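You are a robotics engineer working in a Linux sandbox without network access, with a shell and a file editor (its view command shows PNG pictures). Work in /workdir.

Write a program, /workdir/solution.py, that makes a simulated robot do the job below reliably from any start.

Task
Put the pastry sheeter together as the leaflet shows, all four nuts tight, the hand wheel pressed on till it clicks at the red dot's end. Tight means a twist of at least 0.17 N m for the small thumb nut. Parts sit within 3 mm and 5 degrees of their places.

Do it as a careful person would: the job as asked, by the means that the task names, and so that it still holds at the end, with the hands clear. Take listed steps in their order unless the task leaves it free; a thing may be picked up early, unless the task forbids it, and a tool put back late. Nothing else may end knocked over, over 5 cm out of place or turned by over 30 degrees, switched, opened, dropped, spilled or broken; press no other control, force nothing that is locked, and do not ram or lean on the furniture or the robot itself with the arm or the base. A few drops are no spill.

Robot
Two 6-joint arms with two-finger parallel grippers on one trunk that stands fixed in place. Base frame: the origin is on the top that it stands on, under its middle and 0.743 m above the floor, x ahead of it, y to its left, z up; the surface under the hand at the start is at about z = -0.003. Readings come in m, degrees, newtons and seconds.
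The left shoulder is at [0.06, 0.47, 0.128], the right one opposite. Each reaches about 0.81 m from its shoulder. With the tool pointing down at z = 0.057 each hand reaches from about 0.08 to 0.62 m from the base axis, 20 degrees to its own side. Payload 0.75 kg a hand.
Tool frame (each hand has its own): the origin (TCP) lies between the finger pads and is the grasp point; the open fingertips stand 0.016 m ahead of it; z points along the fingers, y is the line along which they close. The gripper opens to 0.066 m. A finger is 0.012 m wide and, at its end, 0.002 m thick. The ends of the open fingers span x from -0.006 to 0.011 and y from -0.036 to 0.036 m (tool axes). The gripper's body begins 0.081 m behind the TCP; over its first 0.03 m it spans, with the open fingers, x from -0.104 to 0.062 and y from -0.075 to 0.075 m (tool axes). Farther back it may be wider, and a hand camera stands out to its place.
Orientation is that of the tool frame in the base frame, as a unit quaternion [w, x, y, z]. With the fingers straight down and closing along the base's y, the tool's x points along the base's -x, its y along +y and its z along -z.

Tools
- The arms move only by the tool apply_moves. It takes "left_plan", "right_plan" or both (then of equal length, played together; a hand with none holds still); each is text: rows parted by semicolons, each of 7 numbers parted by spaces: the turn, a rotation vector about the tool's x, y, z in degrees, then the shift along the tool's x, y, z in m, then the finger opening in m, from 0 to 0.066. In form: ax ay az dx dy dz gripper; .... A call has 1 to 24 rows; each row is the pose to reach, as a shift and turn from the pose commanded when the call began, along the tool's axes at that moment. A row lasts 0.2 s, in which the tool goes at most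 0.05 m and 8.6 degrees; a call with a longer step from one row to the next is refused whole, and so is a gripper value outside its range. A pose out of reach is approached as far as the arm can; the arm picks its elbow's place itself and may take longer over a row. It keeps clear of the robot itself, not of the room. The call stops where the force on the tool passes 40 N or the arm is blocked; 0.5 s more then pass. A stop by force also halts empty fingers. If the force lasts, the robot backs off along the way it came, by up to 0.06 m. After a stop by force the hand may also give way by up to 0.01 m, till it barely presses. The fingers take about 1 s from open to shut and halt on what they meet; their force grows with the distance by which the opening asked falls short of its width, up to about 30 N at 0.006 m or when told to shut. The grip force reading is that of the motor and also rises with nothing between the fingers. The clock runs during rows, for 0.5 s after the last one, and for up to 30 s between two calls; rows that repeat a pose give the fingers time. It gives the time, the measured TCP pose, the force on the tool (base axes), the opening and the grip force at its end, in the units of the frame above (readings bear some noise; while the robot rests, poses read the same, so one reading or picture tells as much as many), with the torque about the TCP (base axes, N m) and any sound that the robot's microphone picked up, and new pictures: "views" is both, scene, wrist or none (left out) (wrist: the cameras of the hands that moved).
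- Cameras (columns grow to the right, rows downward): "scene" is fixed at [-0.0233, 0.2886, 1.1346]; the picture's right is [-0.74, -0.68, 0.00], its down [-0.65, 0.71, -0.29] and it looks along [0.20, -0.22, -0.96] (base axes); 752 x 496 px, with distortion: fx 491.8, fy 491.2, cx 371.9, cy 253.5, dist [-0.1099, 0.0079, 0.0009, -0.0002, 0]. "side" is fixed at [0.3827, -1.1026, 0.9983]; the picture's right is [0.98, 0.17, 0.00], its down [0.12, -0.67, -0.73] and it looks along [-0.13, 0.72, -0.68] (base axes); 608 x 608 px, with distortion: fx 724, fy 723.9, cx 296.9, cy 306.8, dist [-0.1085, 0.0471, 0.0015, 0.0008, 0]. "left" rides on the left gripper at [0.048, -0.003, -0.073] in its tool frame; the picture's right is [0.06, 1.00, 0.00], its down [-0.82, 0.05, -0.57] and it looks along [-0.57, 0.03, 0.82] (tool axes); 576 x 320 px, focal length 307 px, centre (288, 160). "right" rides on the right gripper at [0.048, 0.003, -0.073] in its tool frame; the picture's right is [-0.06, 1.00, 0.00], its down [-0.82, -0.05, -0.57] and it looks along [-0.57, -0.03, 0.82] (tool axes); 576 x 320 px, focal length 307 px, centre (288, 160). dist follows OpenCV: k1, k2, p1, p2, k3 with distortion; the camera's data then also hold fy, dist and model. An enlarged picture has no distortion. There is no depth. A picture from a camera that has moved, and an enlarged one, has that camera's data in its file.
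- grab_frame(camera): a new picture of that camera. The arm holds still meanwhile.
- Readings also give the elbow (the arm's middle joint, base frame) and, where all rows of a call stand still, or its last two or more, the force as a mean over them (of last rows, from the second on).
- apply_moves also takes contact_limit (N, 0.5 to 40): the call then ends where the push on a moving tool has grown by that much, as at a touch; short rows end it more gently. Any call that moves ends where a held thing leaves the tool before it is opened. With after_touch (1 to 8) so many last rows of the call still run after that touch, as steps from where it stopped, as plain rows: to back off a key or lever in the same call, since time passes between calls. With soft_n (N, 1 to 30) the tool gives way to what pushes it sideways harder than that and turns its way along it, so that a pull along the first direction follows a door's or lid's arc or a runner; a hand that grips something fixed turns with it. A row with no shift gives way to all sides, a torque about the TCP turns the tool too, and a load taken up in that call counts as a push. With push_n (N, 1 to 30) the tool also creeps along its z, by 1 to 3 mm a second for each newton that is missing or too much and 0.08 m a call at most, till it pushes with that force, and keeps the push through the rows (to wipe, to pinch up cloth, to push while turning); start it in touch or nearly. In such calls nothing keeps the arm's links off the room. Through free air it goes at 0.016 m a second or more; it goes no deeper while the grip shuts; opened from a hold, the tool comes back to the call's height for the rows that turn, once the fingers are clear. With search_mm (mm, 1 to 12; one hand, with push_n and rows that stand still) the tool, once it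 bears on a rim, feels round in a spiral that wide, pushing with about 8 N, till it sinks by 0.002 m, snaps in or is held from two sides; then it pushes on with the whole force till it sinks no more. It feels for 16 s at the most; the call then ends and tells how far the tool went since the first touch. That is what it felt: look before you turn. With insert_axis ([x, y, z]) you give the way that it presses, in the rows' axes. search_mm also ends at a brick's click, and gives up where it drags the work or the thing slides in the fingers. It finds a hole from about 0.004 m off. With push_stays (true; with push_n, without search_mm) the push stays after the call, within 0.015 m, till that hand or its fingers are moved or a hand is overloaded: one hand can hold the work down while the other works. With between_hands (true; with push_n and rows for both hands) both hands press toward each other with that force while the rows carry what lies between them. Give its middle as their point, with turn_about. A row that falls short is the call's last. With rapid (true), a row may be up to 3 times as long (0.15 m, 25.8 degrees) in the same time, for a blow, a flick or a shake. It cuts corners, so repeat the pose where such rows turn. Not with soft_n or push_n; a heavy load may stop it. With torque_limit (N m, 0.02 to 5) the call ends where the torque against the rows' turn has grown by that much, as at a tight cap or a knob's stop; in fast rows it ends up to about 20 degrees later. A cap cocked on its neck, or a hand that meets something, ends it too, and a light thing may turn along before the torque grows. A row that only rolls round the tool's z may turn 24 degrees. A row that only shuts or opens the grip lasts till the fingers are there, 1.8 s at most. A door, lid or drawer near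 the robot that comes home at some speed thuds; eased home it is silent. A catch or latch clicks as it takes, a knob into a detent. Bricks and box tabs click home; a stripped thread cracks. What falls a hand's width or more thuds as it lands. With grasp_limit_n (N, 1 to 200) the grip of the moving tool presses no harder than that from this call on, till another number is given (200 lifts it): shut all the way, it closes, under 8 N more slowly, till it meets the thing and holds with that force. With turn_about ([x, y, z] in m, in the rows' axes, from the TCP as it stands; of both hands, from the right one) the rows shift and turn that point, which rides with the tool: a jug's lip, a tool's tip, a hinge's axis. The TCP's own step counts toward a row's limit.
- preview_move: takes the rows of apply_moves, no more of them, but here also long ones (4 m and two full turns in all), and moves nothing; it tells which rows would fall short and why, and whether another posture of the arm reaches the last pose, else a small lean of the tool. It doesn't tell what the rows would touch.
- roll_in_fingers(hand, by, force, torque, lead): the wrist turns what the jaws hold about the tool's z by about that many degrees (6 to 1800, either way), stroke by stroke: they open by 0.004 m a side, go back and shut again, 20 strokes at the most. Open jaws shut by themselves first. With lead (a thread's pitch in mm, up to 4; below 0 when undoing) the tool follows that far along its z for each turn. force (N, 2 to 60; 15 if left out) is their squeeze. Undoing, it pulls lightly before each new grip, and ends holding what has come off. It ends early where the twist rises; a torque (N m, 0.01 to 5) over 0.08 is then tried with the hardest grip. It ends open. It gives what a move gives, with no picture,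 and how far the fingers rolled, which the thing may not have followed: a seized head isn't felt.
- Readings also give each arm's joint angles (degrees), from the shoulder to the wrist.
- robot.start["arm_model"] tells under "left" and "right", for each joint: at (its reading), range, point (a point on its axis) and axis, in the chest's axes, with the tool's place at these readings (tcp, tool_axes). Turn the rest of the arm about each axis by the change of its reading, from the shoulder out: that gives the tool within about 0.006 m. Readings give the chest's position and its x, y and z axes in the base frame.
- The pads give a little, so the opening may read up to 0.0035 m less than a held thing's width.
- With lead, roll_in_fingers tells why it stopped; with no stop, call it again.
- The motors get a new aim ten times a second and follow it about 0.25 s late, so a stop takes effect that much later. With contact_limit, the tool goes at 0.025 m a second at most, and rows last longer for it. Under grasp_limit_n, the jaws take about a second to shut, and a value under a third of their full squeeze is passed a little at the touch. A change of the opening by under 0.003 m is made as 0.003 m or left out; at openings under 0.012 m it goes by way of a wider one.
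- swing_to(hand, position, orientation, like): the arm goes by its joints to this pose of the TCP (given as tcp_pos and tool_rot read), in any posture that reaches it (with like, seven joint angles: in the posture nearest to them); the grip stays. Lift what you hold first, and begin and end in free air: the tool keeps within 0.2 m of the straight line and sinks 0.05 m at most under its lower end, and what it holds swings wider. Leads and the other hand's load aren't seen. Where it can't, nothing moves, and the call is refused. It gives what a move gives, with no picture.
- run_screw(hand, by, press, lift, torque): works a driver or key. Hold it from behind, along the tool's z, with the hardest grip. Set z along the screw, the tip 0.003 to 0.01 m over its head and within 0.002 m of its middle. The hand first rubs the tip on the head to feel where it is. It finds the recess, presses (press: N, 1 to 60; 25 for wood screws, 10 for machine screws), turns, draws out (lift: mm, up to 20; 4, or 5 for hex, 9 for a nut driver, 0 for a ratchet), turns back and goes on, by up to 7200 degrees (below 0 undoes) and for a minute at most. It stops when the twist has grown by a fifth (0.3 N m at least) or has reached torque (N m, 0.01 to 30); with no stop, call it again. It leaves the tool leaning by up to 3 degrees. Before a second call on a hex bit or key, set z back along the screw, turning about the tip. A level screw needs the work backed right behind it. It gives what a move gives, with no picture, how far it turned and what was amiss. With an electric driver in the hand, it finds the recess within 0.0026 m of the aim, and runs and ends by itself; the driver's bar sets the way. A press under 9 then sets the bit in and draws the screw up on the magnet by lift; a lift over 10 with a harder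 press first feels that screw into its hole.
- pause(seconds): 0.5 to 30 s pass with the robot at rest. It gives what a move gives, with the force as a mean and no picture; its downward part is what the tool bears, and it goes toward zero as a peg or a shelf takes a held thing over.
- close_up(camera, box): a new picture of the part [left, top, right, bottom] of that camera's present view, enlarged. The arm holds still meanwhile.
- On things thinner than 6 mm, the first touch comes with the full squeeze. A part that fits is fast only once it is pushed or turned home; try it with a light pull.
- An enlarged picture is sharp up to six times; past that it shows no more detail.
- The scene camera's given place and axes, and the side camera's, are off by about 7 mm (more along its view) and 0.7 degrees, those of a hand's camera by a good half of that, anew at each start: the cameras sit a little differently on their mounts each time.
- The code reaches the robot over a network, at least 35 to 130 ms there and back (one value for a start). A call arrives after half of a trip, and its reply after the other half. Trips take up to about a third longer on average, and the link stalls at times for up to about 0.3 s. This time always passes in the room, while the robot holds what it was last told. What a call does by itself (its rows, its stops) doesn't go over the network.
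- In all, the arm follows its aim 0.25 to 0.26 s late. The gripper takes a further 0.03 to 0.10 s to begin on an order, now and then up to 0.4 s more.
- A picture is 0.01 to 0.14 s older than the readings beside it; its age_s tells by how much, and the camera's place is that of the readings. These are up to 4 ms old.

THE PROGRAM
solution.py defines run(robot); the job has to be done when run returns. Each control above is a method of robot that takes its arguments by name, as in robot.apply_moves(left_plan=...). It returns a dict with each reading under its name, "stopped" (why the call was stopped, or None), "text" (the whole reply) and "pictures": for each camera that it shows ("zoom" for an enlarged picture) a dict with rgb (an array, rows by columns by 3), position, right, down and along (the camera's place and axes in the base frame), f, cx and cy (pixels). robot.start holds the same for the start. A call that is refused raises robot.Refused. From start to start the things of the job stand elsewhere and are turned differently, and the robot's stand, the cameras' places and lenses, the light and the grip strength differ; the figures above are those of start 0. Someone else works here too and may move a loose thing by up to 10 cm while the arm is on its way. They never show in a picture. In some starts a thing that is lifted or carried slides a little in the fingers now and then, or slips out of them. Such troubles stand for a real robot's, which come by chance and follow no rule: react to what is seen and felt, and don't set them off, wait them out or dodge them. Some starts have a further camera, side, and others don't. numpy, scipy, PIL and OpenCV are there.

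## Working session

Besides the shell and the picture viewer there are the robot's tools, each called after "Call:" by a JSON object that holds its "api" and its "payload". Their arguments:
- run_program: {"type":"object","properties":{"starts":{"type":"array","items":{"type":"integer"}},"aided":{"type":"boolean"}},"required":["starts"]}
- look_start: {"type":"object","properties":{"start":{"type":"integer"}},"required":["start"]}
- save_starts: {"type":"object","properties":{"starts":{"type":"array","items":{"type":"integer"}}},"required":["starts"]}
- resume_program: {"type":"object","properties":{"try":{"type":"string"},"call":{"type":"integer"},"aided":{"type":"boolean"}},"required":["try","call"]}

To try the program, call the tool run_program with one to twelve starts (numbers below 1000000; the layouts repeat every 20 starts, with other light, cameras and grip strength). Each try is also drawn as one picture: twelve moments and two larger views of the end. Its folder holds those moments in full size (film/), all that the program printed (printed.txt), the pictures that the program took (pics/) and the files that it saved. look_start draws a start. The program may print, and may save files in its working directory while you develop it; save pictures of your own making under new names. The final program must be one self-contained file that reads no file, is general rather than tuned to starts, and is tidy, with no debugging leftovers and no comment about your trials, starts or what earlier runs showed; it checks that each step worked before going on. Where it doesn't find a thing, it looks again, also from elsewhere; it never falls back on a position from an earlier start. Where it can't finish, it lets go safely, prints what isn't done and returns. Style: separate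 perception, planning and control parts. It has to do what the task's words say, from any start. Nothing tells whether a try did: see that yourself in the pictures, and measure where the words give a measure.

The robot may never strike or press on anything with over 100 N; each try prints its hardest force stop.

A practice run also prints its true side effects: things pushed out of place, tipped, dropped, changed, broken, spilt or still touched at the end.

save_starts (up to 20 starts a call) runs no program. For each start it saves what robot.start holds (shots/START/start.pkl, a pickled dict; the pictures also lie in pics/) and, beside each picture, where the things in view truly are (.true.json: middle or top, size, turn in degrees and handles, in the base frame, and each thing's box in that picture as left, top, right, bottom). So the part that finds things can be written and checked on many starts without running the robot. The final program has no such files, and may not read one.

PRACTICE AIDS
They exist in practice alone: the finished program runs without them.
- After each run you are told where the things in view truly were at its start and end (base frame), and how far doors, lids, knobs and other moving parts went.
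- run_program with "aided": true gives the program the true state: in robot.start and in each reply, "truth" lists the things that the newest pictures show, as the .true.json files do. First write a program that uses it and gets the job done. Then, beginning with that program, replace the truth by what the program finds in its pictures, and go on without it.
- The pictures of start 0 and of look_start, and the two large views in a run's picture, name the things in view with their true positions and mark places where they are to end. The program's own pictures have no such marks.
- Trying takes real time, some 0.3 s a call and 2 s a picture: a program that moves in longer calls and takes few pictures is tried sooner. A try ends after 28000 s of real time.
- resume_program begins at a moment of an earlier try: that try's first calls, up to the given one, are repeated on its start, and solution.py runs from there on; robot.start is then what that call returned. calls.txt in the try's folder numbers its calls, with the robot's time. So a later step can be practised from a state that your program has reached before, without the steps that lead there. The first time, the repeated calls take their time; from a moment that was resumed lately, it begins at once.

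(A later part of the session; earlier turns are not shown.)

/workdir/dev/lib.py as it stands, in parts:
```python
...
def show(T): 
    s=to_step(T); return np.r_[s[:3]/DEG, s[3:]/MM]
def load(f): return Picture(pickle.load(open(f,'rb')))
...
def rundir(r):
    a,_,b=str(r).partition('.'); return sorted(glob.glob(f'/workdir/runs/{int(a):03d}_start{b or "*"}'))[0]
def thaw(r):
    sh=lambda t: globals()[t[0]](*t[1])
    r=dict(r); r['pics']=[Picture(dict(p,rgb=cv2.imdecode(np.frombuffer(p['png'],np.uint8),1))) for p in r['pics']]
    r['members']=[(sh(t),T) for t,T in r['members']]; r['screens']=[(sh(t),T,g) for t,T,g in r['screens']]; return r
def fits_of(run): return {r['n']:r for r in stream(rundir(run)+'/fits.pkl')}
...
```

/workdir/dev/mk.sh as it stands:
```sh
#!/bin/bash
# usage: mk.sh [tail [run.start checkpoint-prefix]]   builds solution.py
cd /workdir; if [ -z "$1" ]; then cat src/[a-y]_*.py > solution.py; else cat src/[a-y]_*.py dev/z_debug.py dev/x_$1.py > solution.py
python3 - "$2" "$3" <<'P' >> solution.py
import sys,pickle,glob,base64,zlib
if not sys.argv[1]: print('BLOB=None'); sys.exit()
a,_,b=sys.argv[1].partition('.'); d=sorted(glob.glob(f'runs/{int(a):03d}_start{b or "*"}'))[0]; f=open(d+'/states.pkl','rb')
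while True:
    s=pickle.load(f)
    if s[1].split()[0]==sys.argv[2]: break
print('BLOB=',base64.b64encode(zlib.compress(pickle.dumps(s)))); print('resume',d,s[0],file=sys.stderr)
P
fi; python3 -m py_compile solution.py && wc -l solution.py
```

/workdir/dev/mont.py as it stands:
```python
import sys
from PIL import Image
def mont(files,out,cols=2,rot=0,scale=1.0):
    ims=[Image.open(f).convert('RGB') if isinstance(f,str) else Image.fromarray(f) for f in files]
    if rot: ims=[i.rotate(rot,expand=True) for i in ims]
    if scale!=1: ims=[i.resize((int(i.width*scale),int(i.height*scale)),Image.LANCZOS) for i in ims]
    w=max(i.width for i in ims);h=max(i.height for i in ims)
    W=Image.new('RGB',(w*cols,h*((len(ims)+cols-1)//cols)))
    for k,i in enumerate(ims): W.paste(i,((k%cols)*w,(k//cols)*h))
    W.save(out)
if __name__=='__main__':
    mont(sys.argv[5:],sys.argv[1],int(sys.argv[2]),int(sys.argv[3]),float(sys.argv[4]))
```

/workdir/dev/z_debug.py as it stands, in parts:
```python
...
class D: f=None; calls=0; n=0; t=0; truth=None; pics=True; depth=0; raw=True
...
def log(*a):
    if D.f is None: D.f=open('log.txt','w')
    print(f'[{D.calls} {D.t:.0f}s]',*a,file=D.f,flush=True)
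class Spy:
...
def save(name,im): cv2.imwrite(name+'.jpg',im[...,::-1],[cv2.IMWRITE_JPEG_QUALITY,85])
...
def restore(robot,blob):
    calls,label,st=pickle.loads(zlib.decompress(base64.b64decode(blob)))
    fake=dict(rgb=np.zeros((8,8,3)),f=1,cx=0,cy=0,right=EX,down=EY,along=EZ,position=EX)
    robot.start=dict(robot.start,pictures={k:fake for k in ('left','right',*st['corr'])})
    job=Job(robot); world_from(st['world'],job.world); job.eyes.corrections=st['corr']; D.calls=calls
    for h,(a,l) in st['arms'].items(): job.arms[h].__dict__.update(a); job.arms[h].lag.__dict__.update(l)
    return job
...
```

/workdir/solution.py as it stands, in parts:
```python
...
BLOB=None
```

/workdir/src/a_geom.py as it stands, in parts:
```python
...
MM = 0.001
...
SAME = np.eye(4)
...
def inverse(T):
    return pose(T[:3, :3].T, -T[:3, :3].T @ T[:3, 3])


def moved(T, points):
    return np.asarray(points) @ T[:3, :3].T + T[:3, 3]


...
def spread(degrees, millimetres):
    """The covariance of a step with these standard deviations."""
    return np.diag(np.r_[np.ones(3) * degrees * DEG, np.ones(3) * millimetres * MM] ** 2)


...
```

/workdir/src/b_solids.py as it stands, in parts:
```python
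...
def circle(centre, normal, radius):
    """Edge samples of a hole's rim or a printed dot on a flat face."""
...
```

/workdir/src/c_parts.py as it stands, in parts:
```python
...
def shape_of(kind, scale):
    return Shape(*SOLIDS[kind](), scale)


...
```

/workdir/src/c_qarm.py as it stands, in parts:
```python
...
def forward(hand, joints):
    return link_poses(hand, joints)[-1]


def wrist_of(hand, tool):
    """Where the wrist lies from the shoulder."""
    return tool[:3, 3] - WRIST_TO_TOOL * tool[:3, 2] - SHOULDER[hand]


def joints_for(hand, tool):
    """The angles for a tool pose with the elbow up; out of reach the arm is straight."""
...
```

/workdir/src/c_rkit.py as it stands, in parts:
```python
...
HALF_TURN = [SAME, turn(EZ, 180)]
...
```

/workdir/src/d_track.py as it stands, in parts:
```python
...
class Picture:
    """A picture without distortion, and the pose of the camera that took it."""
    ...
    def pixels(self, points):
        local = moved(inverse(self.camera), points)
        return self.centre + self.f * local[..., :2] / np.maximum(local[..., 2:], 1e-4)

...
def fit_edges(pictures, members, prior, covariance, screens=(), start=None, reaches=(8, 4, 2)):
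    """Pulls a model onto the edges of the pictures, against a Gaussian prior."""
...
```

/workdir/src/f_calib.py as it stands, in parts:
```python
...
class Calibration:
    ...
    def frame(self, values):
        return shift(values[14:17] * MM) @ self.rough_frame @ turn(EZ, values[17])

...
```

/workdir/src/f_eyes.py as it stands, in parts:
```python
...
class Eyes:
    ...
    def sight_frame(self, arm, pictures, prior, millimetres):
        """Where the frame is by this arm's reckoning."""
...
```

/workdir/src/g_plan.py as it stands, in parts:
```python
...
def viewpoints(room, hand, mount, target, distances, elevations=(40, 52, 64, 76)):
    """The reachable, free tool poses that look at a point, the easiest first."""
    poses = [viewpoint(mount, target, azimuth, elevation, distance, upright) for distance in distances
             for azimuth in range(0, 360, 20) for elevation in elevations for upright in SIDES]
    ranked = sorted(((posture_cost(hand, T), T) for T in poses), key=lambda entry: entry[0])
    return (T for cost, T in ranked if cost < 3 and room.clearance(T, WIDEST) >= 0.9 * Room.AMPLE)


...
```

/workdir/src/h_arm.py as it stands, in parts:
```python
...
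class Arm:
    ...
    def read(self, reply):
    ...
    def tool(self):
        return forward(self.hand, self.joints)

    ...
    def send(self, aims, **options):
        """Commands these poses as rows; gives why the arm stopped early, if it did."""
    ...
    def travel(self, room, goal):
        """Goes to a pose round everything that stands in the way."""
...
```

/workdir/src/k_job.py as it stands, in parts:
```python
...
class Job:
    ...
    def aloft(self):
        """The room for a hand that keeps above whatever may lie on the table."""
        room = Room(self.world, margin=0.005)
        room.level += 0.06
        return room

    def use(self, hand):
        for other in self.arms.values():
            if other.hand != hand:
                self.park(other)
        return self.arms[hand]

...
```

View /workdir/dev/m.png

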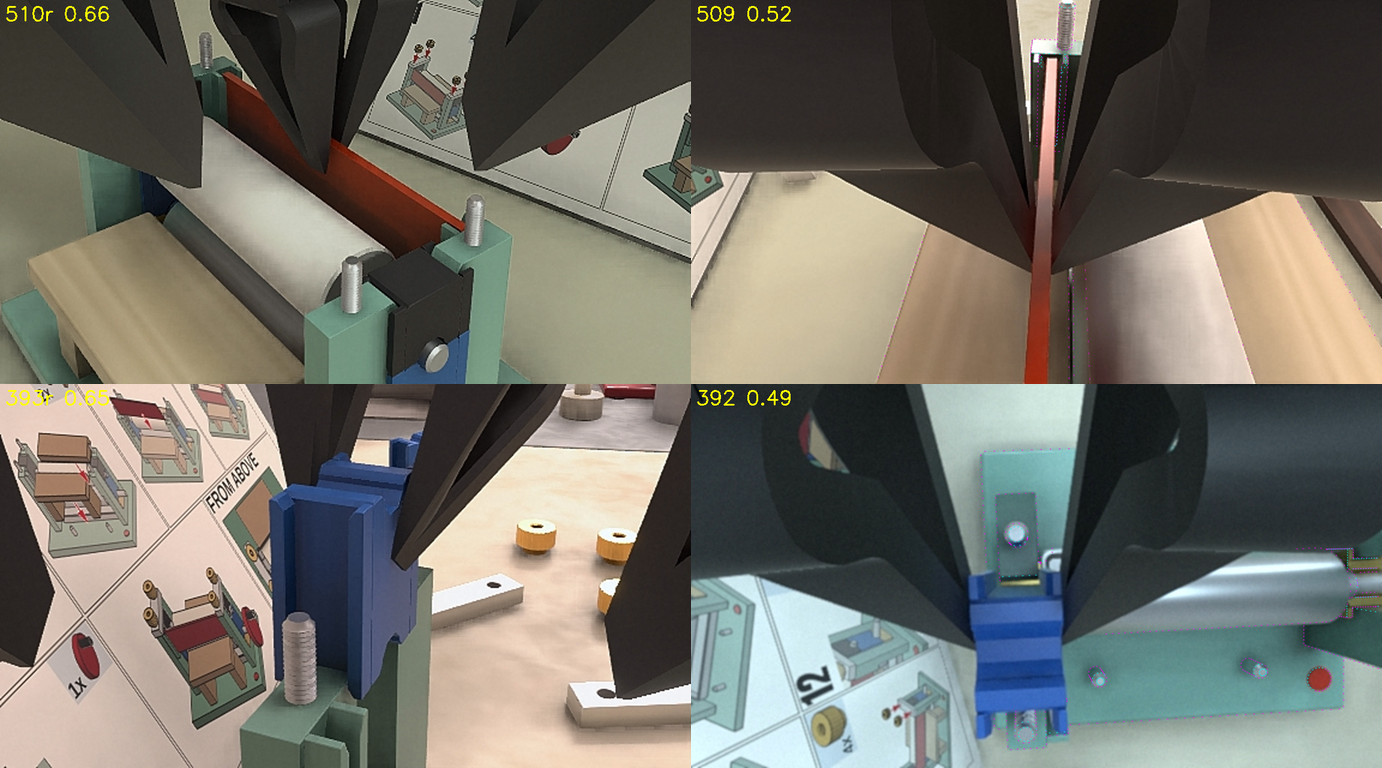

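```bash
cd /workdir && cat > dev/x_wob.py <<'E'
def run(robot):
    robot=Spy(robot); job=restore(robot,BLOB); w=job.world; rng=np.random.default_rng(1); rec=[]
    try:
        for hand,el in (('right',40),('left',64)):
            arm=job.use(hand); room=job.aloft(); tgt=moved(w.frame.where,(0,0,0.07))
            Ts=list(viewpoints(room,hand,arm.mount,tgt,[0.2],[el]))
            T0=max(Ts,key=lambda T:np.linalg.norm(wrist_of(hand,T)[:2])) if hand=='right' else Ts[0]
            arm.travel(room,T0); q0=joints_for(hand,arm.aim); F=w.frame.where; q=q0
            for style in ('fast','slow','dither'):
                for i in range(24):
                    prev=q; q=q0+rng.uniform(-1,1,6)*(0.6,0.6,0.6,0.6,0.6,0.9)
                    if style=='fast': path=[q,q]
                    elif style=='slow': path=list(np.linspace(prev,q,6)[1:])+[q]
                    else: path=[q+(-1)**j*a*np.array((0.3,0.35,0.4,0.25,0.2,0.45)) for j,a in enumerate(np.linspace(1.6,0.3,12))]+[q]
                    t=time.time(); arm.send([forward(hand,p) for p in path]); r1=arm.readings; dt=time.time()-t
                    rep=robot.grab_frame(camera=hand); arm.read(rep); pic=Picture(rep['pictures'][hand],arm.tool@arm.mount)
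                    f=job.eyes.sight_frame(arm,[pic],F,4); F=f.where
                    true=joints_for(hand,w.frame.where@inverse(F)@arm.tool)
                    rec.append((hand,style,q,r1,arm.readings,true-arm.joints+arm.readings,arm.torques,dt,(w.frame.where@inverse(F)@arm.tool)[:3,3]-arm.tool[:3,3]))
    except Exception: log(traceback.format_exc())
    pickle.dump(rec,open('wob.pkl','wb'))
E
dev/mk.sh wob 18.23 survey
```

```text
2374 solution.pyresume runs/018_start23 124
```

Call:
{"api": "resume_program", "payload": {"try": "018_start23", "call": 124}}

```text
start 23: the program ran to its end; ended at 213 s after 3 calls; force stops 0; side effects: none; picture: runs/019_start23/film.png
truly, at the start (base frame, m): sheeter frame middle [0.384, 0.044, 0.063], turned 167.0 degrees; flour pan middle [0.469, 0.452, 0.0], turned 83.0 degrees; brass bearing middle [0.32, -0.214, 0.003], turned 20.0 degrees; brass bearing middle [0.316, -0.275, 0.003], turned -168.0 degrees; blue gap block middle [0.501, -0.42, 0.014], turned -37.0 degrees; blue gap block middle [0.273, -0.465, 0.014], turned 132.0 degrees; black bearing middle [0.592, -0.341, 0.006], turned 112.0 degrees; black bearing middle [0.118, -0.096, 0.006], turned -169.0 degrees; steel drive roller middle [0.222, 0.355, 0.019], turned 160.0 degrees; white upper roller middle [0.295, 0.339, 0.019], turned 160.0 degrees; clamp bar middle [0.361, -0.144, -0.001], turned 104.0 degrees; feed board middle [0.472, 0.244, 0.02], turned -128.0 degrees; clamp bar middle [0.46, -0.22, -0.001], turned -49.0 degrees; feed board middle [0.6, 0.452, 0.02], turned -140.0 degrees; finger guard middle [0.198, 0.088, 0.019], turned -109.0 degrees; small thumb nut middle [0.37, -0.232, 0.002], turned 96.0 degrees
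truly, at the end (base frame, m): sheeter frame middle [0.384, 0.044, 0.063], turned 167.0 degrees; flour pan middle [0.469, 0.452, 0.0], turned 83.0 degrees; brass bearing middle [0.32, -0.214, 0.003], turned 20.0 degrees; brass bearing middle [0.316, -0.275, 0.003], turned -168.0 degrees; blue gap block middle [0.501, -0.42, 0.014], turned -37.0 degrees; blue gap block middle [0.273, -0.465, 0.014], turned 132.0 degrees; black bearing middle [0.592, -0.341, 0.006], turned 112.0 degrees; black bearing middle [0.118, -0.096, 0.006], turned -169.0 degrees; steel drive roller middle [0.222, 0.355, 0.019], turned 160.0 degrees; white upper roller middle [0.295, 0.339, 0.019], turned 160.0 degrees; clamp bar middle [0.361, -0.144, -0.001], turned 104.0 degrees; feed board middle [0.472, 0.244, 0.02], turned -128.0 degrees; clamp bar middle [0.46, -0.22, -0.001], turned -49.0 degrees; feed board middle [0.6, 0.452, 0.02], turned -140.0 degrees; finger guard middle [0.198, 0.088, 0.019], turned -109.0 degrees; small thumb nut middle [0.37, -0.232, 0.002], turned 96.0 degrees
```

```bash
cd /workdir && tail -3 runs/019_start23/log.txt; sed -i 's/ arm.read(rep);//' dev/x_wob.py; dev/mk.sh wob 18.23 survey
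```

```text
                 ~~~~~^^^^^^^^^^^^^^^^^^^^^^^^^
KeyError: 'right_tool_rot'

2374 solution.pyresume runs/018_start23 124
```

Call:
{"api": "resume_program", "payload": {"try": "018_start23", "call": 124}}

```text
start 23: the program ran to its end; ended at 550 s after 291 calls; force stops 0; side effects: none; picture: runs/020_start23/film.png
truly, at the start (base frame, m): sheeter frame middle [0.384, 0.044, 0.063], turned 167.0 degrees; flour pan middle [0.469, 0.452, 0.0], turned 83.0 degrees; brass bearing middle [0.32, -0.214, 0.003], turned 20.0 degrees; brass bearing middle [0.316, -0.275, 0.003], turned -168.0 degrees; blue gap block middle [0.501, -0.42, 0.014], turned -37.0 degrees; blue gap block middle [0.273, -0.465, 0.014], turned 132.0 degrees; black bearing middle [0.592, -0.341, 0.006], turned 112.0 degrees; black bearing middle [0.118, -0.096, 0.006], turned -169.0 degrees; steel drive roller middle [0.222, 0.355, 0.019], turned 160.0 degrees; white upper roller middle [0.295, 0.339, 0.019], turned 160.0 degrees; clamp bar middle [0.361, -0.144, -0.001], turned 104.0 degrees; feed board middle [0.472, 0.244, 0.02], turned -128.0 degrees; clamp bar middle [0.46, -0.22, -0.001], turned -49.0 degrees; feed board middle [0.6, 0.452, 0.02], turned -140.0 degrees; finger guard middle [0.198, 0.088, 0.019], turned -109.0 degrees; small thumb nut middle [0.37, -0.232, 0.002], turned 96.0 degrees
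truly, at the end (base frame, m): sheeter frame middle [0.384, 0.044, 0.063], turned 167.0 degrees; flour pan middle [0.469, 0.452, 0.0], turned 83.0 degrees; brass bearing middle [0.32, -0.214, 0.003], turned 20.0 degrees; brass bearing middle [0.316, -0.275, 0.003], turned -168.0 degrees; blue gap block middle [0.501, -0.42, 0.014], turned -37.0 degrees; blue gap block middle [0.273, -0.465, 0.014], turned 132.0 degrees; black bearing middle [0.592, -0.341, 0.006], turned 112.0 degrees; black bearing middle [0.118, -0.096, 0.006], turned -169.0 degrees; steel drive roller middle [0.222, 0.355, 0.019], turned 160.0 degrees; white upper roller middle [0.295, 0.339, 0.019], turned 160.0 degrees; clamp bar middle [0.361, -0.144, -0.001], turned 104.0 degrees; feed board middle [0.472, 0.244, 0.02], turned -128.0 degrees; clamp bar middle [0.46, -0.22, -0.001], turned -49.0 degrees; feed board middle [0.6, 0.452, 0.02], turned -140.0 degrees; finger guard middle [0.198, 0.088, 0.019], turned -109.0 degrees; small thumb nut middle [0.37, -0.232, 0.002], turned 96.0 degrees
```

```bash
cd /workdir && tail -1 runs/020_start23/log.txt; cat > dev/t19.py <<'E'
exec(open('/workdir/dev/lib.py').read())
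R=pickle.load(open(rundir(sys.argv[1])+'/wob.pkl','rb'))
for hand in ('right','left'):
  for style in ('fast','slow','dither'):
    r=[x for x in R if x[:2]==(hand,style)]
    q,r1,tr,tq,dx=(np.array([x[i] for x in r]) for i in (2,3,5,6,8))
    lag=(q-r1)[1:]; d=np.diff(r1,axis=0); s=np.sign(d); back=(tr-r1)[1:]
    out=[]
    for j in range(6):
        m=np.abs(d[:,j])>0.03; A=np.c_[np.ones(m.sum()),s[m,j]]; c=np.linalg.lstsq(A,lag[m,j],rcond=None)[0]; b=np.linalg.lstsq(A,back[m,j],rcond=None)[0]
        out.append((c[1],(lag[m,j]-A@c).std(),lag[:,j].std(),b[1],(back[m,j]-A@b).std()))
    o=np.array(out).T
    print(hand,style,'dt %.2f'%np.mean([x[7] for x in r]),'fric',o[0],'res',o[1],'backl',o[3],'res',o[4],'tcp wob',dx.std(0)/MM)
  print(' torque',tq[0],q[0])
E
python3 dev/t19.py 20
```

```text
[415 550s]    fit#144 frame s=0.72/0.67 n=639 st=0.1 [-0.07 -0.06  0.04  0.38 -0.36 -0.13]
right fast dt 0.65 fric [ 0.21  0.04  0.01  0.09 -0.08  0.11] res [0.25 0.35 0.31 0.18 0.2  0.3 ] backl [-0.02 -0.02 -0.01 -0.01 -0.02 -0.03] res [0.01 0.04 0.06 0.06 0.06 0.05] tcp wob [0.13 0.16 0.13]
right slow dt 1.04 fric [ 0.21  0.03  0.03  0.04 -0.11  0.14] res [0.1  0.3  0.25 0.18 0.27 0.29] backl [-0.   -0.03 -0.05 -0.02 -0.   -0.02] res [0.02 0.06 0.1  0.05 0.09 0.07] tcp wob [0.14 0.14 0.13]
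right dither dt 1.75 fric [ 0.07  0.11 -0.12 -0.04 -0.01 -0.04] res [0.08 0.21 0.21 0.1  0.23 0.1 ] backl [-0.01 -0.05 -0.01 -0.02  0.01 -0.02] res [0.02 0.04 0.13 0.06 0.12 0.05] tcp wob [0.13 0.14 0.15]
 torque [ 0.    8.37  4.16 -0.21  0.14 -0.  ] [ 45.32  29.08  65.03  19.71  70.91 -55.83]
left fast dt 0.59 fric [0.16 0.01 0.16 0.11 0.02 0.24] res [0.29 0.38 0.36 0.13 0.24 0.24] backl [-0.   -0.04 -0.07  0.02  0.01 -0.01] res [0.03 0.05 0.08 0.05 0.09 0.05] tcp wob [0.12 0.16 0.1 ]
left slow dt 0.89 fric [ 0.22 -0.07 -0.07  0.06 -0.    0.26] res [0.18 0.33 0.32 0.14 0.29 0.28] backl [-0.01 -0.04 -0.03 -0.01 -0.    0.01] res [0.02 0.04 0.08 0.04 0.08 0.03] tcp wob [0.11 0.11 0.1 ]
left dither dt 1.67 fric [ 0.18  0.11 -0.09  0.01 -0.06  0.02] res [0.11 0.3  0.3  0.06 0.22 0.12] backl [ 0.01 -0.03  0.02 -0.01 -0.02  0.  ] res [0.02 0.05 0.09 0.03 0.07 0.05] tcp wob [0.12 0.16 0.12]
 torque [ 0.    8.23  3.87  0.03 -0.16 -0.  ] [ 51.86  30.93  55.08  -0.79  97.72 -13.68]
```

```bash
cd /workdir && cat > dev/t20.py <<'E'
exec(open('/workdir/dev/lib.py').read())
R=pickle.load(open(rundir(20)+'/wob.pkl','rb'))
r=[x for x in R if x[0]=='right']
q,r1=(np.array([x[i] for x in r]) for i in (2,3))
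im=np.full((6*130,1200,3),255,np.uint8)
for j in range(6):
    for a,c in ((q,(255,0,0)),(r1,(0,0,255))):
        p=np.c_[20+16*np.arange(len(a)),130*j+65-70*(a[:,j]-a[:,j].mean())].astype(np.int32); cv2.polylines(im,[p],False,c,1,cv2.LINE_AA)
        for x in p: cv2.circle(im,tuple(map(int,x)),2,c,-1)
Image.fromarray(im).save('dev/m.png')
E
python3 dev/t20.py
```

```text
(no output)
```

View /workdir/dev/m.png

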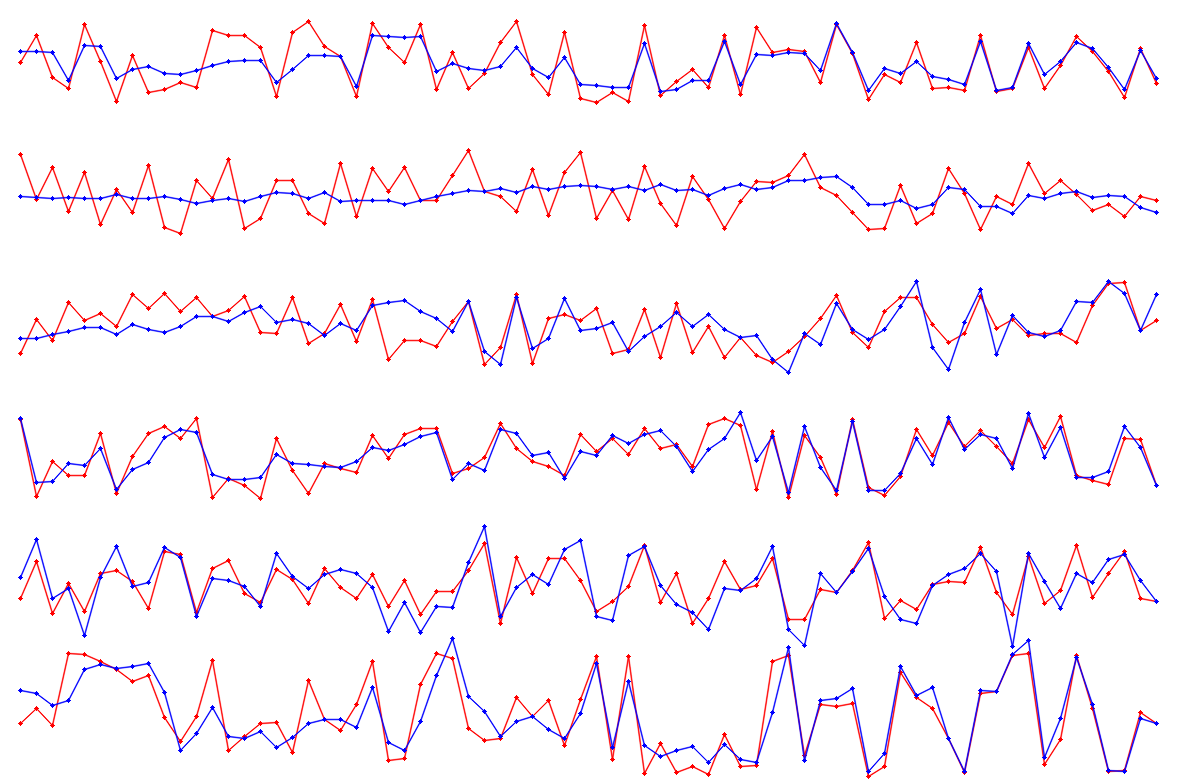

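```bash
cd /workdir && cat > dev/t20.py <<'E'
exec(open('/workdir/dev/lib.py').read())
R=pickle.load(open(rundir(20)+'/wob.pkl','rb'))
for hand in ('right','left'):
  r=[x for x in R if x[0]==hand][:48]
  q,r1=(np.array([x[i] for x in r]) for i in (2,3))
  q=q-q.mean(0); r1=r1-r1.mean(0)
  for j in range(6):
    A=np.c_[q[1:],q[:-1,j],r1[:-1,j],np.ones(47)]; c=np.linalg.lstsq(A,r1[1:,j],rcond=None)[0]; e=r1[1:,j]-A@c
    print(hand,j,c[:8],'%.2f'%e.std())
  print((q-r1)[:24,4])
E
python3 dev/t20.py; grep -v "fit#" runs/020_start23/log.txt | head -3; sed -n 10,11p runs/020_start23/calls.txt | cut -c1-300
```

```text
right 0 [ 0.51  0.09  0.    0.16  0.03  0.04 -0.05  0.36] 0.11
right 1 [-0.02 -0.   -0.08  0.    0.03  0.02 -0.02  0.75] 0.04
right 2 [ 0.13 -0.01  0.41 -0.   -0.11 -0.1   0.05  0.34] 0.17
right 3 [ 0.02 -0.14 -0.05  0.61 -0.02 -0.02  0.08  0.17] 0.12
right 4 [-0.24  0.15 -0.18 -0.2   1.17  0.11  0.31  0.1 ] 0.19
right 5 [-0.01  0.1   0.08 -0.01 -0.07  0.61  0.05  0.33] 0.17
[-0.3  -0.31 -0.21  0.06  0.36  0.07 -0.34  0.08 -0.38 -0.04  0.04  0.06  0.15  0.3  -0.09  0.06 -0.23 -0.03 -0.21  0.08 -0.25 -0.36  0.19  0.35]
left 0 [ 0.23 -0.   -0.05  0.09 -0.03  0.    0.04  0.47] 0.06
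left 1 [ 0.01  0.02 -0.01 -0.06  0.03  0.02 -0.03  0.55] 0.07
left 2 [-0.02 -0.13  0.26  0.15 -0.12 -0.04  0.    0.53] 0.17
left 3 [-0.01  0.   -0.01  0.7  -0.07  0.01  0.17  0.03] 0.08
left 4 [-0.03  0.08  0.14 -0.23  1.07  0.01  0.06  0.27] 0.23
left 5 [ 0.06 -0.1  -0.13  0.15 -0.03  0.49  0.16  0.17] 0.14
[ 0.16 -0.1   0.16  0.13 -0.37 -0.18 -0.29 -0.24  0.05  0.05  0.22  0.03  0.58  0.53  0.12  0.17 -0.43 -0.09  0.13 -0.01 -0.    0.14  0.13  0.2 ]
10 4.8 s close_up
11 5.0 s close_up
```

```bash
cd /workdir && cat > dev/x_wob.py <<'E'
def run(robot):
    robot=Spy(robot); job=restore(robot,BLOB); w=job.world; rng=np.random.default_rng(1); rec=[]
    try:
        hand='right'; arm=job.use(hand); room=job.aloft(); tgt=moved(w.frame.where,(0,0,0.07))
        T0=max(viewpoints(room,hand,arm.mount,tgt,[0.2],[40]),key=lambda T:np.linalg.norm(wrist_of(hand,T)[:2]))
        arm.travel(room,T0); q0=joints_for(hand,arm.aim); I=np.eye(6)
        tri=lambda n,st:np.r_[np.arange(1,n+1),np.arange(n-1,-1,-1)]*st
        seq=[q0]*8+[q0+I[5]*a for a in tri(8,0.3)]+[q0+I[4]*a for a in tri(10,0.15)]+[q0+I[0]*a for a in tri(10,0.12)]+[q0+I[1]*a for a in tri(12,0.25)]+[q0]*6+[q0+np.ones(6)*a for a in [2,0]*8]+[q0]*4
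        for q in seq:
            arm.send([forward(hand,q)]*2); rec.append((hand,D.t,q,arm.readings))
    except Exception: log(traceback.format_exc())
    pickle.dump(rec,open('wob.pkl','wb'))
E
dev/mk.sh wob 18.23 survey; cat > dev/t20.py <<'E'
exec(open('/workdir/dev/lib.py').read())
r=pickle.load(open(rundir(sys.argv[1])+'/wob.pkl','rb'))
q,r1=(np.array([x[i] for x in r]) for i in (2,3))
im=np.full((6*120,1150,3),255,np.uint8)
for j in range(6):
    for a,c in ((q,(255,0,0)),(r1,(0,0,255))):
        p=np.c_[10+9.5*np.arange(len(a)),120*j+100-42*(a[:,j]-a[0,j])].astype(np.int32); cv2.polylines(im,[p],False,c,1,cv2.LINE_AA)
        for x in p: cv2.circle(im,tuple(map(int,x)),2,c,-1)
Image.fromarray(im).save('dev/m.png')
E
```

```text
2365 solution.pyresume runs/018_start23 124
```

Call:
{"api": "resume_program", "payload": {"try": "018_start23", "call": 124}}

```text
start 23: the program ran to its end; ended at 330 s after 115 calls; force stops 0; side effects: none; picture: runs/021_start23/film.png
truly, at the start (base frame, m): sheeter frame middle [0.384, 0.044, 0.063], turned 167.0 degrees; flour pan middle [0.469, 0.452, 0.0], turned 83.0 degrees; brass bearing middle [0.32, -0.214, 0.003], turned 20.0 degrees; brass bearing middle [0.316, -0.275, 0.003], turned -168.0 degrees; blue gap block middle [0.501, -0.42, 0.014], turned -37.0 degrees; blue gap block middle [0.273, -0.465, 0.014], turned 132.0 degrees; black bearing middle [0.592, -0.341, 0.006], turned 112.0 degrees; black bearing middle [0.118, -0.096, 0.006], turned -169.0 degrees; steel drive roller middle [0.222, 0.355, 0.019], turned 160.0 degrees; white upper roller middle [0.295, 0.339, 0.019], turned 160.0 degrees; clamp bar middle [0.361, -0.144, -0.001], turned 104.0 degrees; feed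 board middle [0.472, 0.244, 0.02], turned -128.0 degrees; clamp bar middle [0.46, -0.22, -0.001], turned -49.0 degrees; feed board middle [0.6, 0.452, 0.02], turned -140.0 degrees; finger guard middle [0.198, 0.088, 0.019], turned -109.0 degrees; small thumb nut middle [0.37, -0.232, 0.002], turned 96.0 degrees
truly, at the end (base frame, m): sheeter frame middle [0.384, 0.044, 0.063], turned 167.0 degrees; flour pan middle [0.469, 0.452, 0.0], turned 83.0 degrees; brass bearing middle [0.32, -0.214, 0.003], turned 20.0 degrees; brass bearing middle [0.316, -0.275, 0.003], turned -168.0 degrees; blue gap block middle [0.501, -0.42, 0.014], turned -37.0 degrees; blue gap block middle [0.273, -0.465, 0.014], turned 132.0 degrees; black bearing middle [0.592, -0.341, 0.006], turned 112.0 degrees; black bearing middle [0.118, -0.096, 0.006], turned -169.0 degrees; steel drive roller middle [0.222, 0.355, 0.019], turned 160.0 degrees; white upper roller middle [0.295, 0.339, 0.019], turned 160.0 degrees; clamp bar middle [0.361, -0.144, -0.001], turned 104.0 degrees; feed board middle [0.472, 0.244, 0.02], turned -128.0 degrees; clamp bar middle [0.46, -0.22, -0.001], turned -49.0 degrees; feed board middle [0.6, 0.452, 0.02], turned -140.0 degrees; finger guard middle [0.198, 0.088, 0.019], turned -109.0 degrees; small thumb nut middle [0.37, -0.232, 0.002], turned 96.0 degrees
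```

```bash
cd /workdir && python3 dev/t20.py 21
```

```text
(no output)
```

View /workdir/dev/m.png

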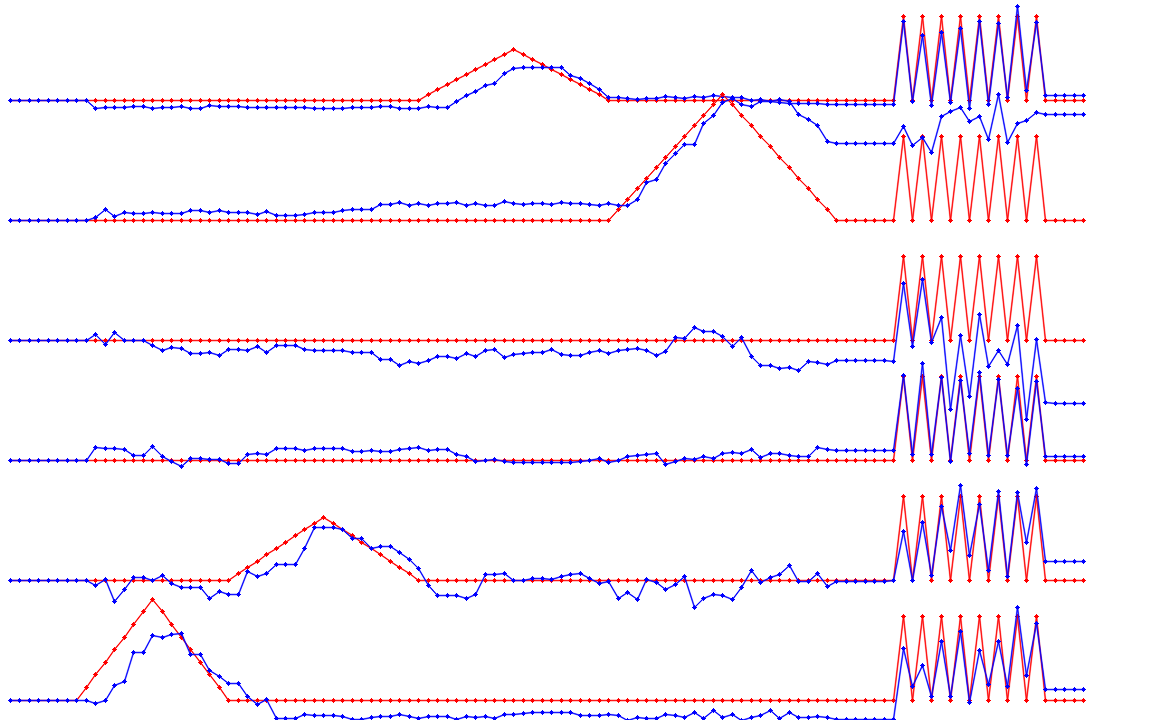

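```bash
cd /workdir && cat > dev/x_wob.py <<'E'
def run(robot):
    robot=Spy(robot); job=restore(robot,BLOB); w=job.world; rec=[]
    try:
        hand='right'; arm=job.use(hand); q0=joints_for(hand,arm.aim); d=np.array([2,3,-2.5,2,2,2.5]); q=q0
        styles={'one':([1],{}),'one+4still':([1]*5,{}),'four':([.25,.5,.75,1],{}),'twelve':(np.arange(1,13)/12,{}),'ease':([.6,.85,.95,.99,1],{}),'contact':([.5,1],dict(contact_limit=30))}
        for name,(sh,opt) in styles.items():
            for i in range(36):
                prev=q; q=q0+d*(1-i%2)
                arm.send([forward(hand,prev+s*(q-prev)) for s in sh],**opt); rec.append((name,D.t,q,arm.readings))
    except Exception: log(traceback.format_exc())
    pickle.dump(rec,open('wob.pkl','wb'))
E
dev/mk.sh wob 18.23 survey; cat > dev/t20.py <<'E'
exec(open('/workdir/dev/lib.py').read())
R=pickle.load(open(rundir(sys.argv[1])+'/wob.pkl','rb'))
for name in dict.fromkeys(x[0] for x in R):
    r=[x for x in R if x[0]==name]
    for lab,e in (('jnt',np.array([x[3]-x[2] for x in r])),('crt',np.array([show(inverse(forward('right',x[2]))@forward('right',x[3])) for x in r]))):
        f=(e[::2].mean(0)-e[1::2].mean(0))/2; e[::2]-=e[::2].mean(0); e[1::2]-=e[1::2].mean(0)
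        print(name,lab,'sd',e.std(0),'ac',(e[1:]*e[:-1]).mean(0)/e.var(0),'fr %s'%f if lab=='jnt' else 'step %s'%np.diff(e,axis=0).std(0))
E
```

```text
2364 solution.pyresume runs/018_start23 124
```

Call:
{"api": "resume_program", "payload": {"try": "018_start23", "call": 124}}

```text
start 23: the program ran to its end; ended at 573 s after 216 calls; force stops 0; side effects: none; picture: runs/022_start23/film.png
truly, at the start (base frame, m): sheeter frame middle [0.384, 0.044, 0.063], turned 167.0 degrees; flour pan middle [0.469, 0.452, 0.0], turned 83.0 degrees; brass bearing middle [0.32, -0.214, 0.003], turned 20.0 degrees; brass bearing middle [0.316, -0.275, 0.003], turned -168.0 degrees; blue gap block middle [0.501, -0.42, 0.014], turned -37.0 degrees; blue gap block middle [0.273, -0.465, 0.014], turned 132.0 degrees; black bearing middle [0.592, -0.341, 0.006], turned 112.0 degrees; black bearing middle [0.118, -0.096, 0.006], turned -169.0 degrees; steel drive roller middle [0.222, 0.355, 0.019], turned 160.0 degrees; white upper roller middle [0.295, 0.339, 0.019], turned 160.0 degrees; clamp bar middle [0.361, -0.144, -0.001], turned 104.0 degrees; feed board middle [0.472, 0.244, 0.02], turned -128.0 degrees; clamp bar middle [0.46, -0.22, -0.001], turned -49.0 degrees; feed board middle [0.6, 0.452, 0.02], turned -140.0 degrees; finger guard middle [0.198, 0.088, 0.019], turned -109.0 degrees; small thumb nut middle [0.37, -0.232, 0.002], turned 96.0 degrees
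truly, at the end (base frame, m): sheeter frame middle [0.384, 0.044, 0.063], turned 167.0 degrees; flour pan middle [0.469, 0.452, 0.0], turned 83.0 degrees; brass bearing middle [0.32, -0.214, 0.003], turned 20.0 degrees; brass bearing middle [0.316, -0.275, 0.003], turned -168.0 degrees; blue gap block middle [0.501, -0.42, 0.014], turned -37.0 degrees; blue gap block middle [0.273, -0.465, 0.014], turned 132.0 degrees; black bearing middle [0.592, -0.341, 0.006], turned 112.0 degrees; black bearing middle [0.118, -0.096, 0.006], turned -169.0 degrees; steel drive roller middle [0.222, 0.355, 0.019], turned 160.0 degrees; white upper roller middle [0.295, 0.339, 0.019], turned 160.0 degrees; clamp bar middle [0.361, -0.144, -0.001], turned 104.0 degrees; feed board middle [0.472, 0.244, 0.02], turned -128.0 degrees; clamp bar middle [0.46, -0.22, -0.001], turned -49.0 degrees; feed board middle [0.6, 0.452, 0.02], turned -140.0 degrees; finger guard middle [0.198, 0.088, 0.019], turned -109.0 degrees; small thumb nut middle [0.37, -0.232, 0.002], turned 96.0 degrees
```

```bash
cd /workdir && python3 dev/t20.py 22 | tr -s ' '
```

```text
one jnt sd [0.17 0.24 0.29 0.11 0.2 0.2 ] ac [0.7 0.59 0.69 0.14 0.34 0.69] fr [-0.16 -0.75 0.59 -0.16 -0.17 -0.4 ]
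one crt sd [0.13 0.11 0.09 1.12 1.19 1. ] ac [ 0.1 -0.01 0.47 0.75 0.78 0.44] step [0.18 0.15 0.09 0.84 0.79 1.04]
one+4still jnt sd [0.12 0.26 0.36 0.09 0.24 0.14] ac [-0.01 0.46 0.53 0.15 0.47 0.14] fr [-0.16 -0.62 0.46 -0.11 -0.12 -0.36]
one+4still crt sd [0.12 0.09 0.09 0.96 1.11 1.05] ac [0.04 0.09 0.11 0.09 0.54 0.53] step [0.17 0.12 0.12 1.27 1. 1.02]
four jnt sd [0.09 0.11 0.14 0.08 0.16 0.15] ac [ 0.16 -0.09 -0.09 -0.15 -0.15 0.14] fr [-0.27 -0.67 0.49 -0.15 -0.09 -0.36]
four crt sd [0.1 0.09 0.11 0.63 0.43 0.63] ac [-0.3 -0.14 0.17 0.06 0.28 0.16] step [0.15 0.14 0.15 0.86 0.5 0.82]
twelve jnt sd [0.07 0.11 0.18 0.11 0.18 0.12] ac [ 0.03 0. 0.2 0.06 -0.08 0.2 ] fr [-0.25 -0.73 0.55 -0.15 -0.17 -0.4 ]
twelve crt sd [0.14 0.1 0.09 0.43 0.47 0.51] ac [-0.41 0.23 -0.06 0.01 0.02 0.11] step [0.23 0.13 0.13 0.61 0.65 0.64]
ease jnt sd [0.09 0.16 0.23 0.12 0.21 0.14] ac [0.29 0.37 0.54 0.2 0.44 0.2 ] fr [-0.24 -0.76 0.59 -0.2 -0.23 -0.36]
ease crt sd [0.14 0.11 0.1 0.64 0.63 0.54] ac [ 0.28 0.22 -0.01 0.55 0.47 0.29] step [0.17 0.14 0.15 0.62 0.65 0.64]
contact jnt sd [0.12 0.17 0.23 0.09 0.2 0.19] ac [ 0.1 0.24 0.18 -0.23 0.26 0.02] fr [-0.22 -0.73 0.54 -0.22 -0.12 -0.27]
contact crt sd [0.09 0.1 0.14 0.94 0.67 0.91] ac [-0.21 -0.25 -0.13 0.31 0.13 0.55] step [0.15 0.16 0.21 1.1 0.89 0.88]
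```

```bash
cd /workdir && cat > dev/t21.py <<'E'
exec(open('/workdir/dev/lib.py').read())
ims=[]
for run in ('18.23','18.20','13.22','13.25'):
    r=thaw(next(r for r in fits_of(run).values() if r['members'][0][0][1][0]=='steel roller')); p=r['pics'][0]; k=r['members'][0][0].high[0]/.118
    for s in (1,-1):
        c=p.pixels(moved(r['where'],(s*.098*k,0,0))); im=cv2.getRectSubPix(p.rgb,(130,90),tuple(map(float,c))); ims.append(cv2.resize(im,None,fx=2.3,fy=2.3,interpolation=cv2.INTER_CUBIC))
    print(run,[ (round(f.score,2),f.count) for T in HALF_TURN for f in [fit_edges([p],[(shape_of('drive end',k),SAME)],r['where']@T,spread(.2,.3),r['screens'],reaches=(3,2))]])
mont(ims,'dev/m.png',4,0,1)
E
python3 dev/t21.py
```

```text
18.23 [(np.float64(0.0), 0), (np.float64(0.07), 44)]
18.20 [(np.float64(0.2), 17), (np.float64(0.01), 29)]
13.22 [(np.float64(0.5), 44), (np.float64(0.16), 22)]
13.25 [(np.float64(0.43), 42), (np.float64(0.14), 20)]
```

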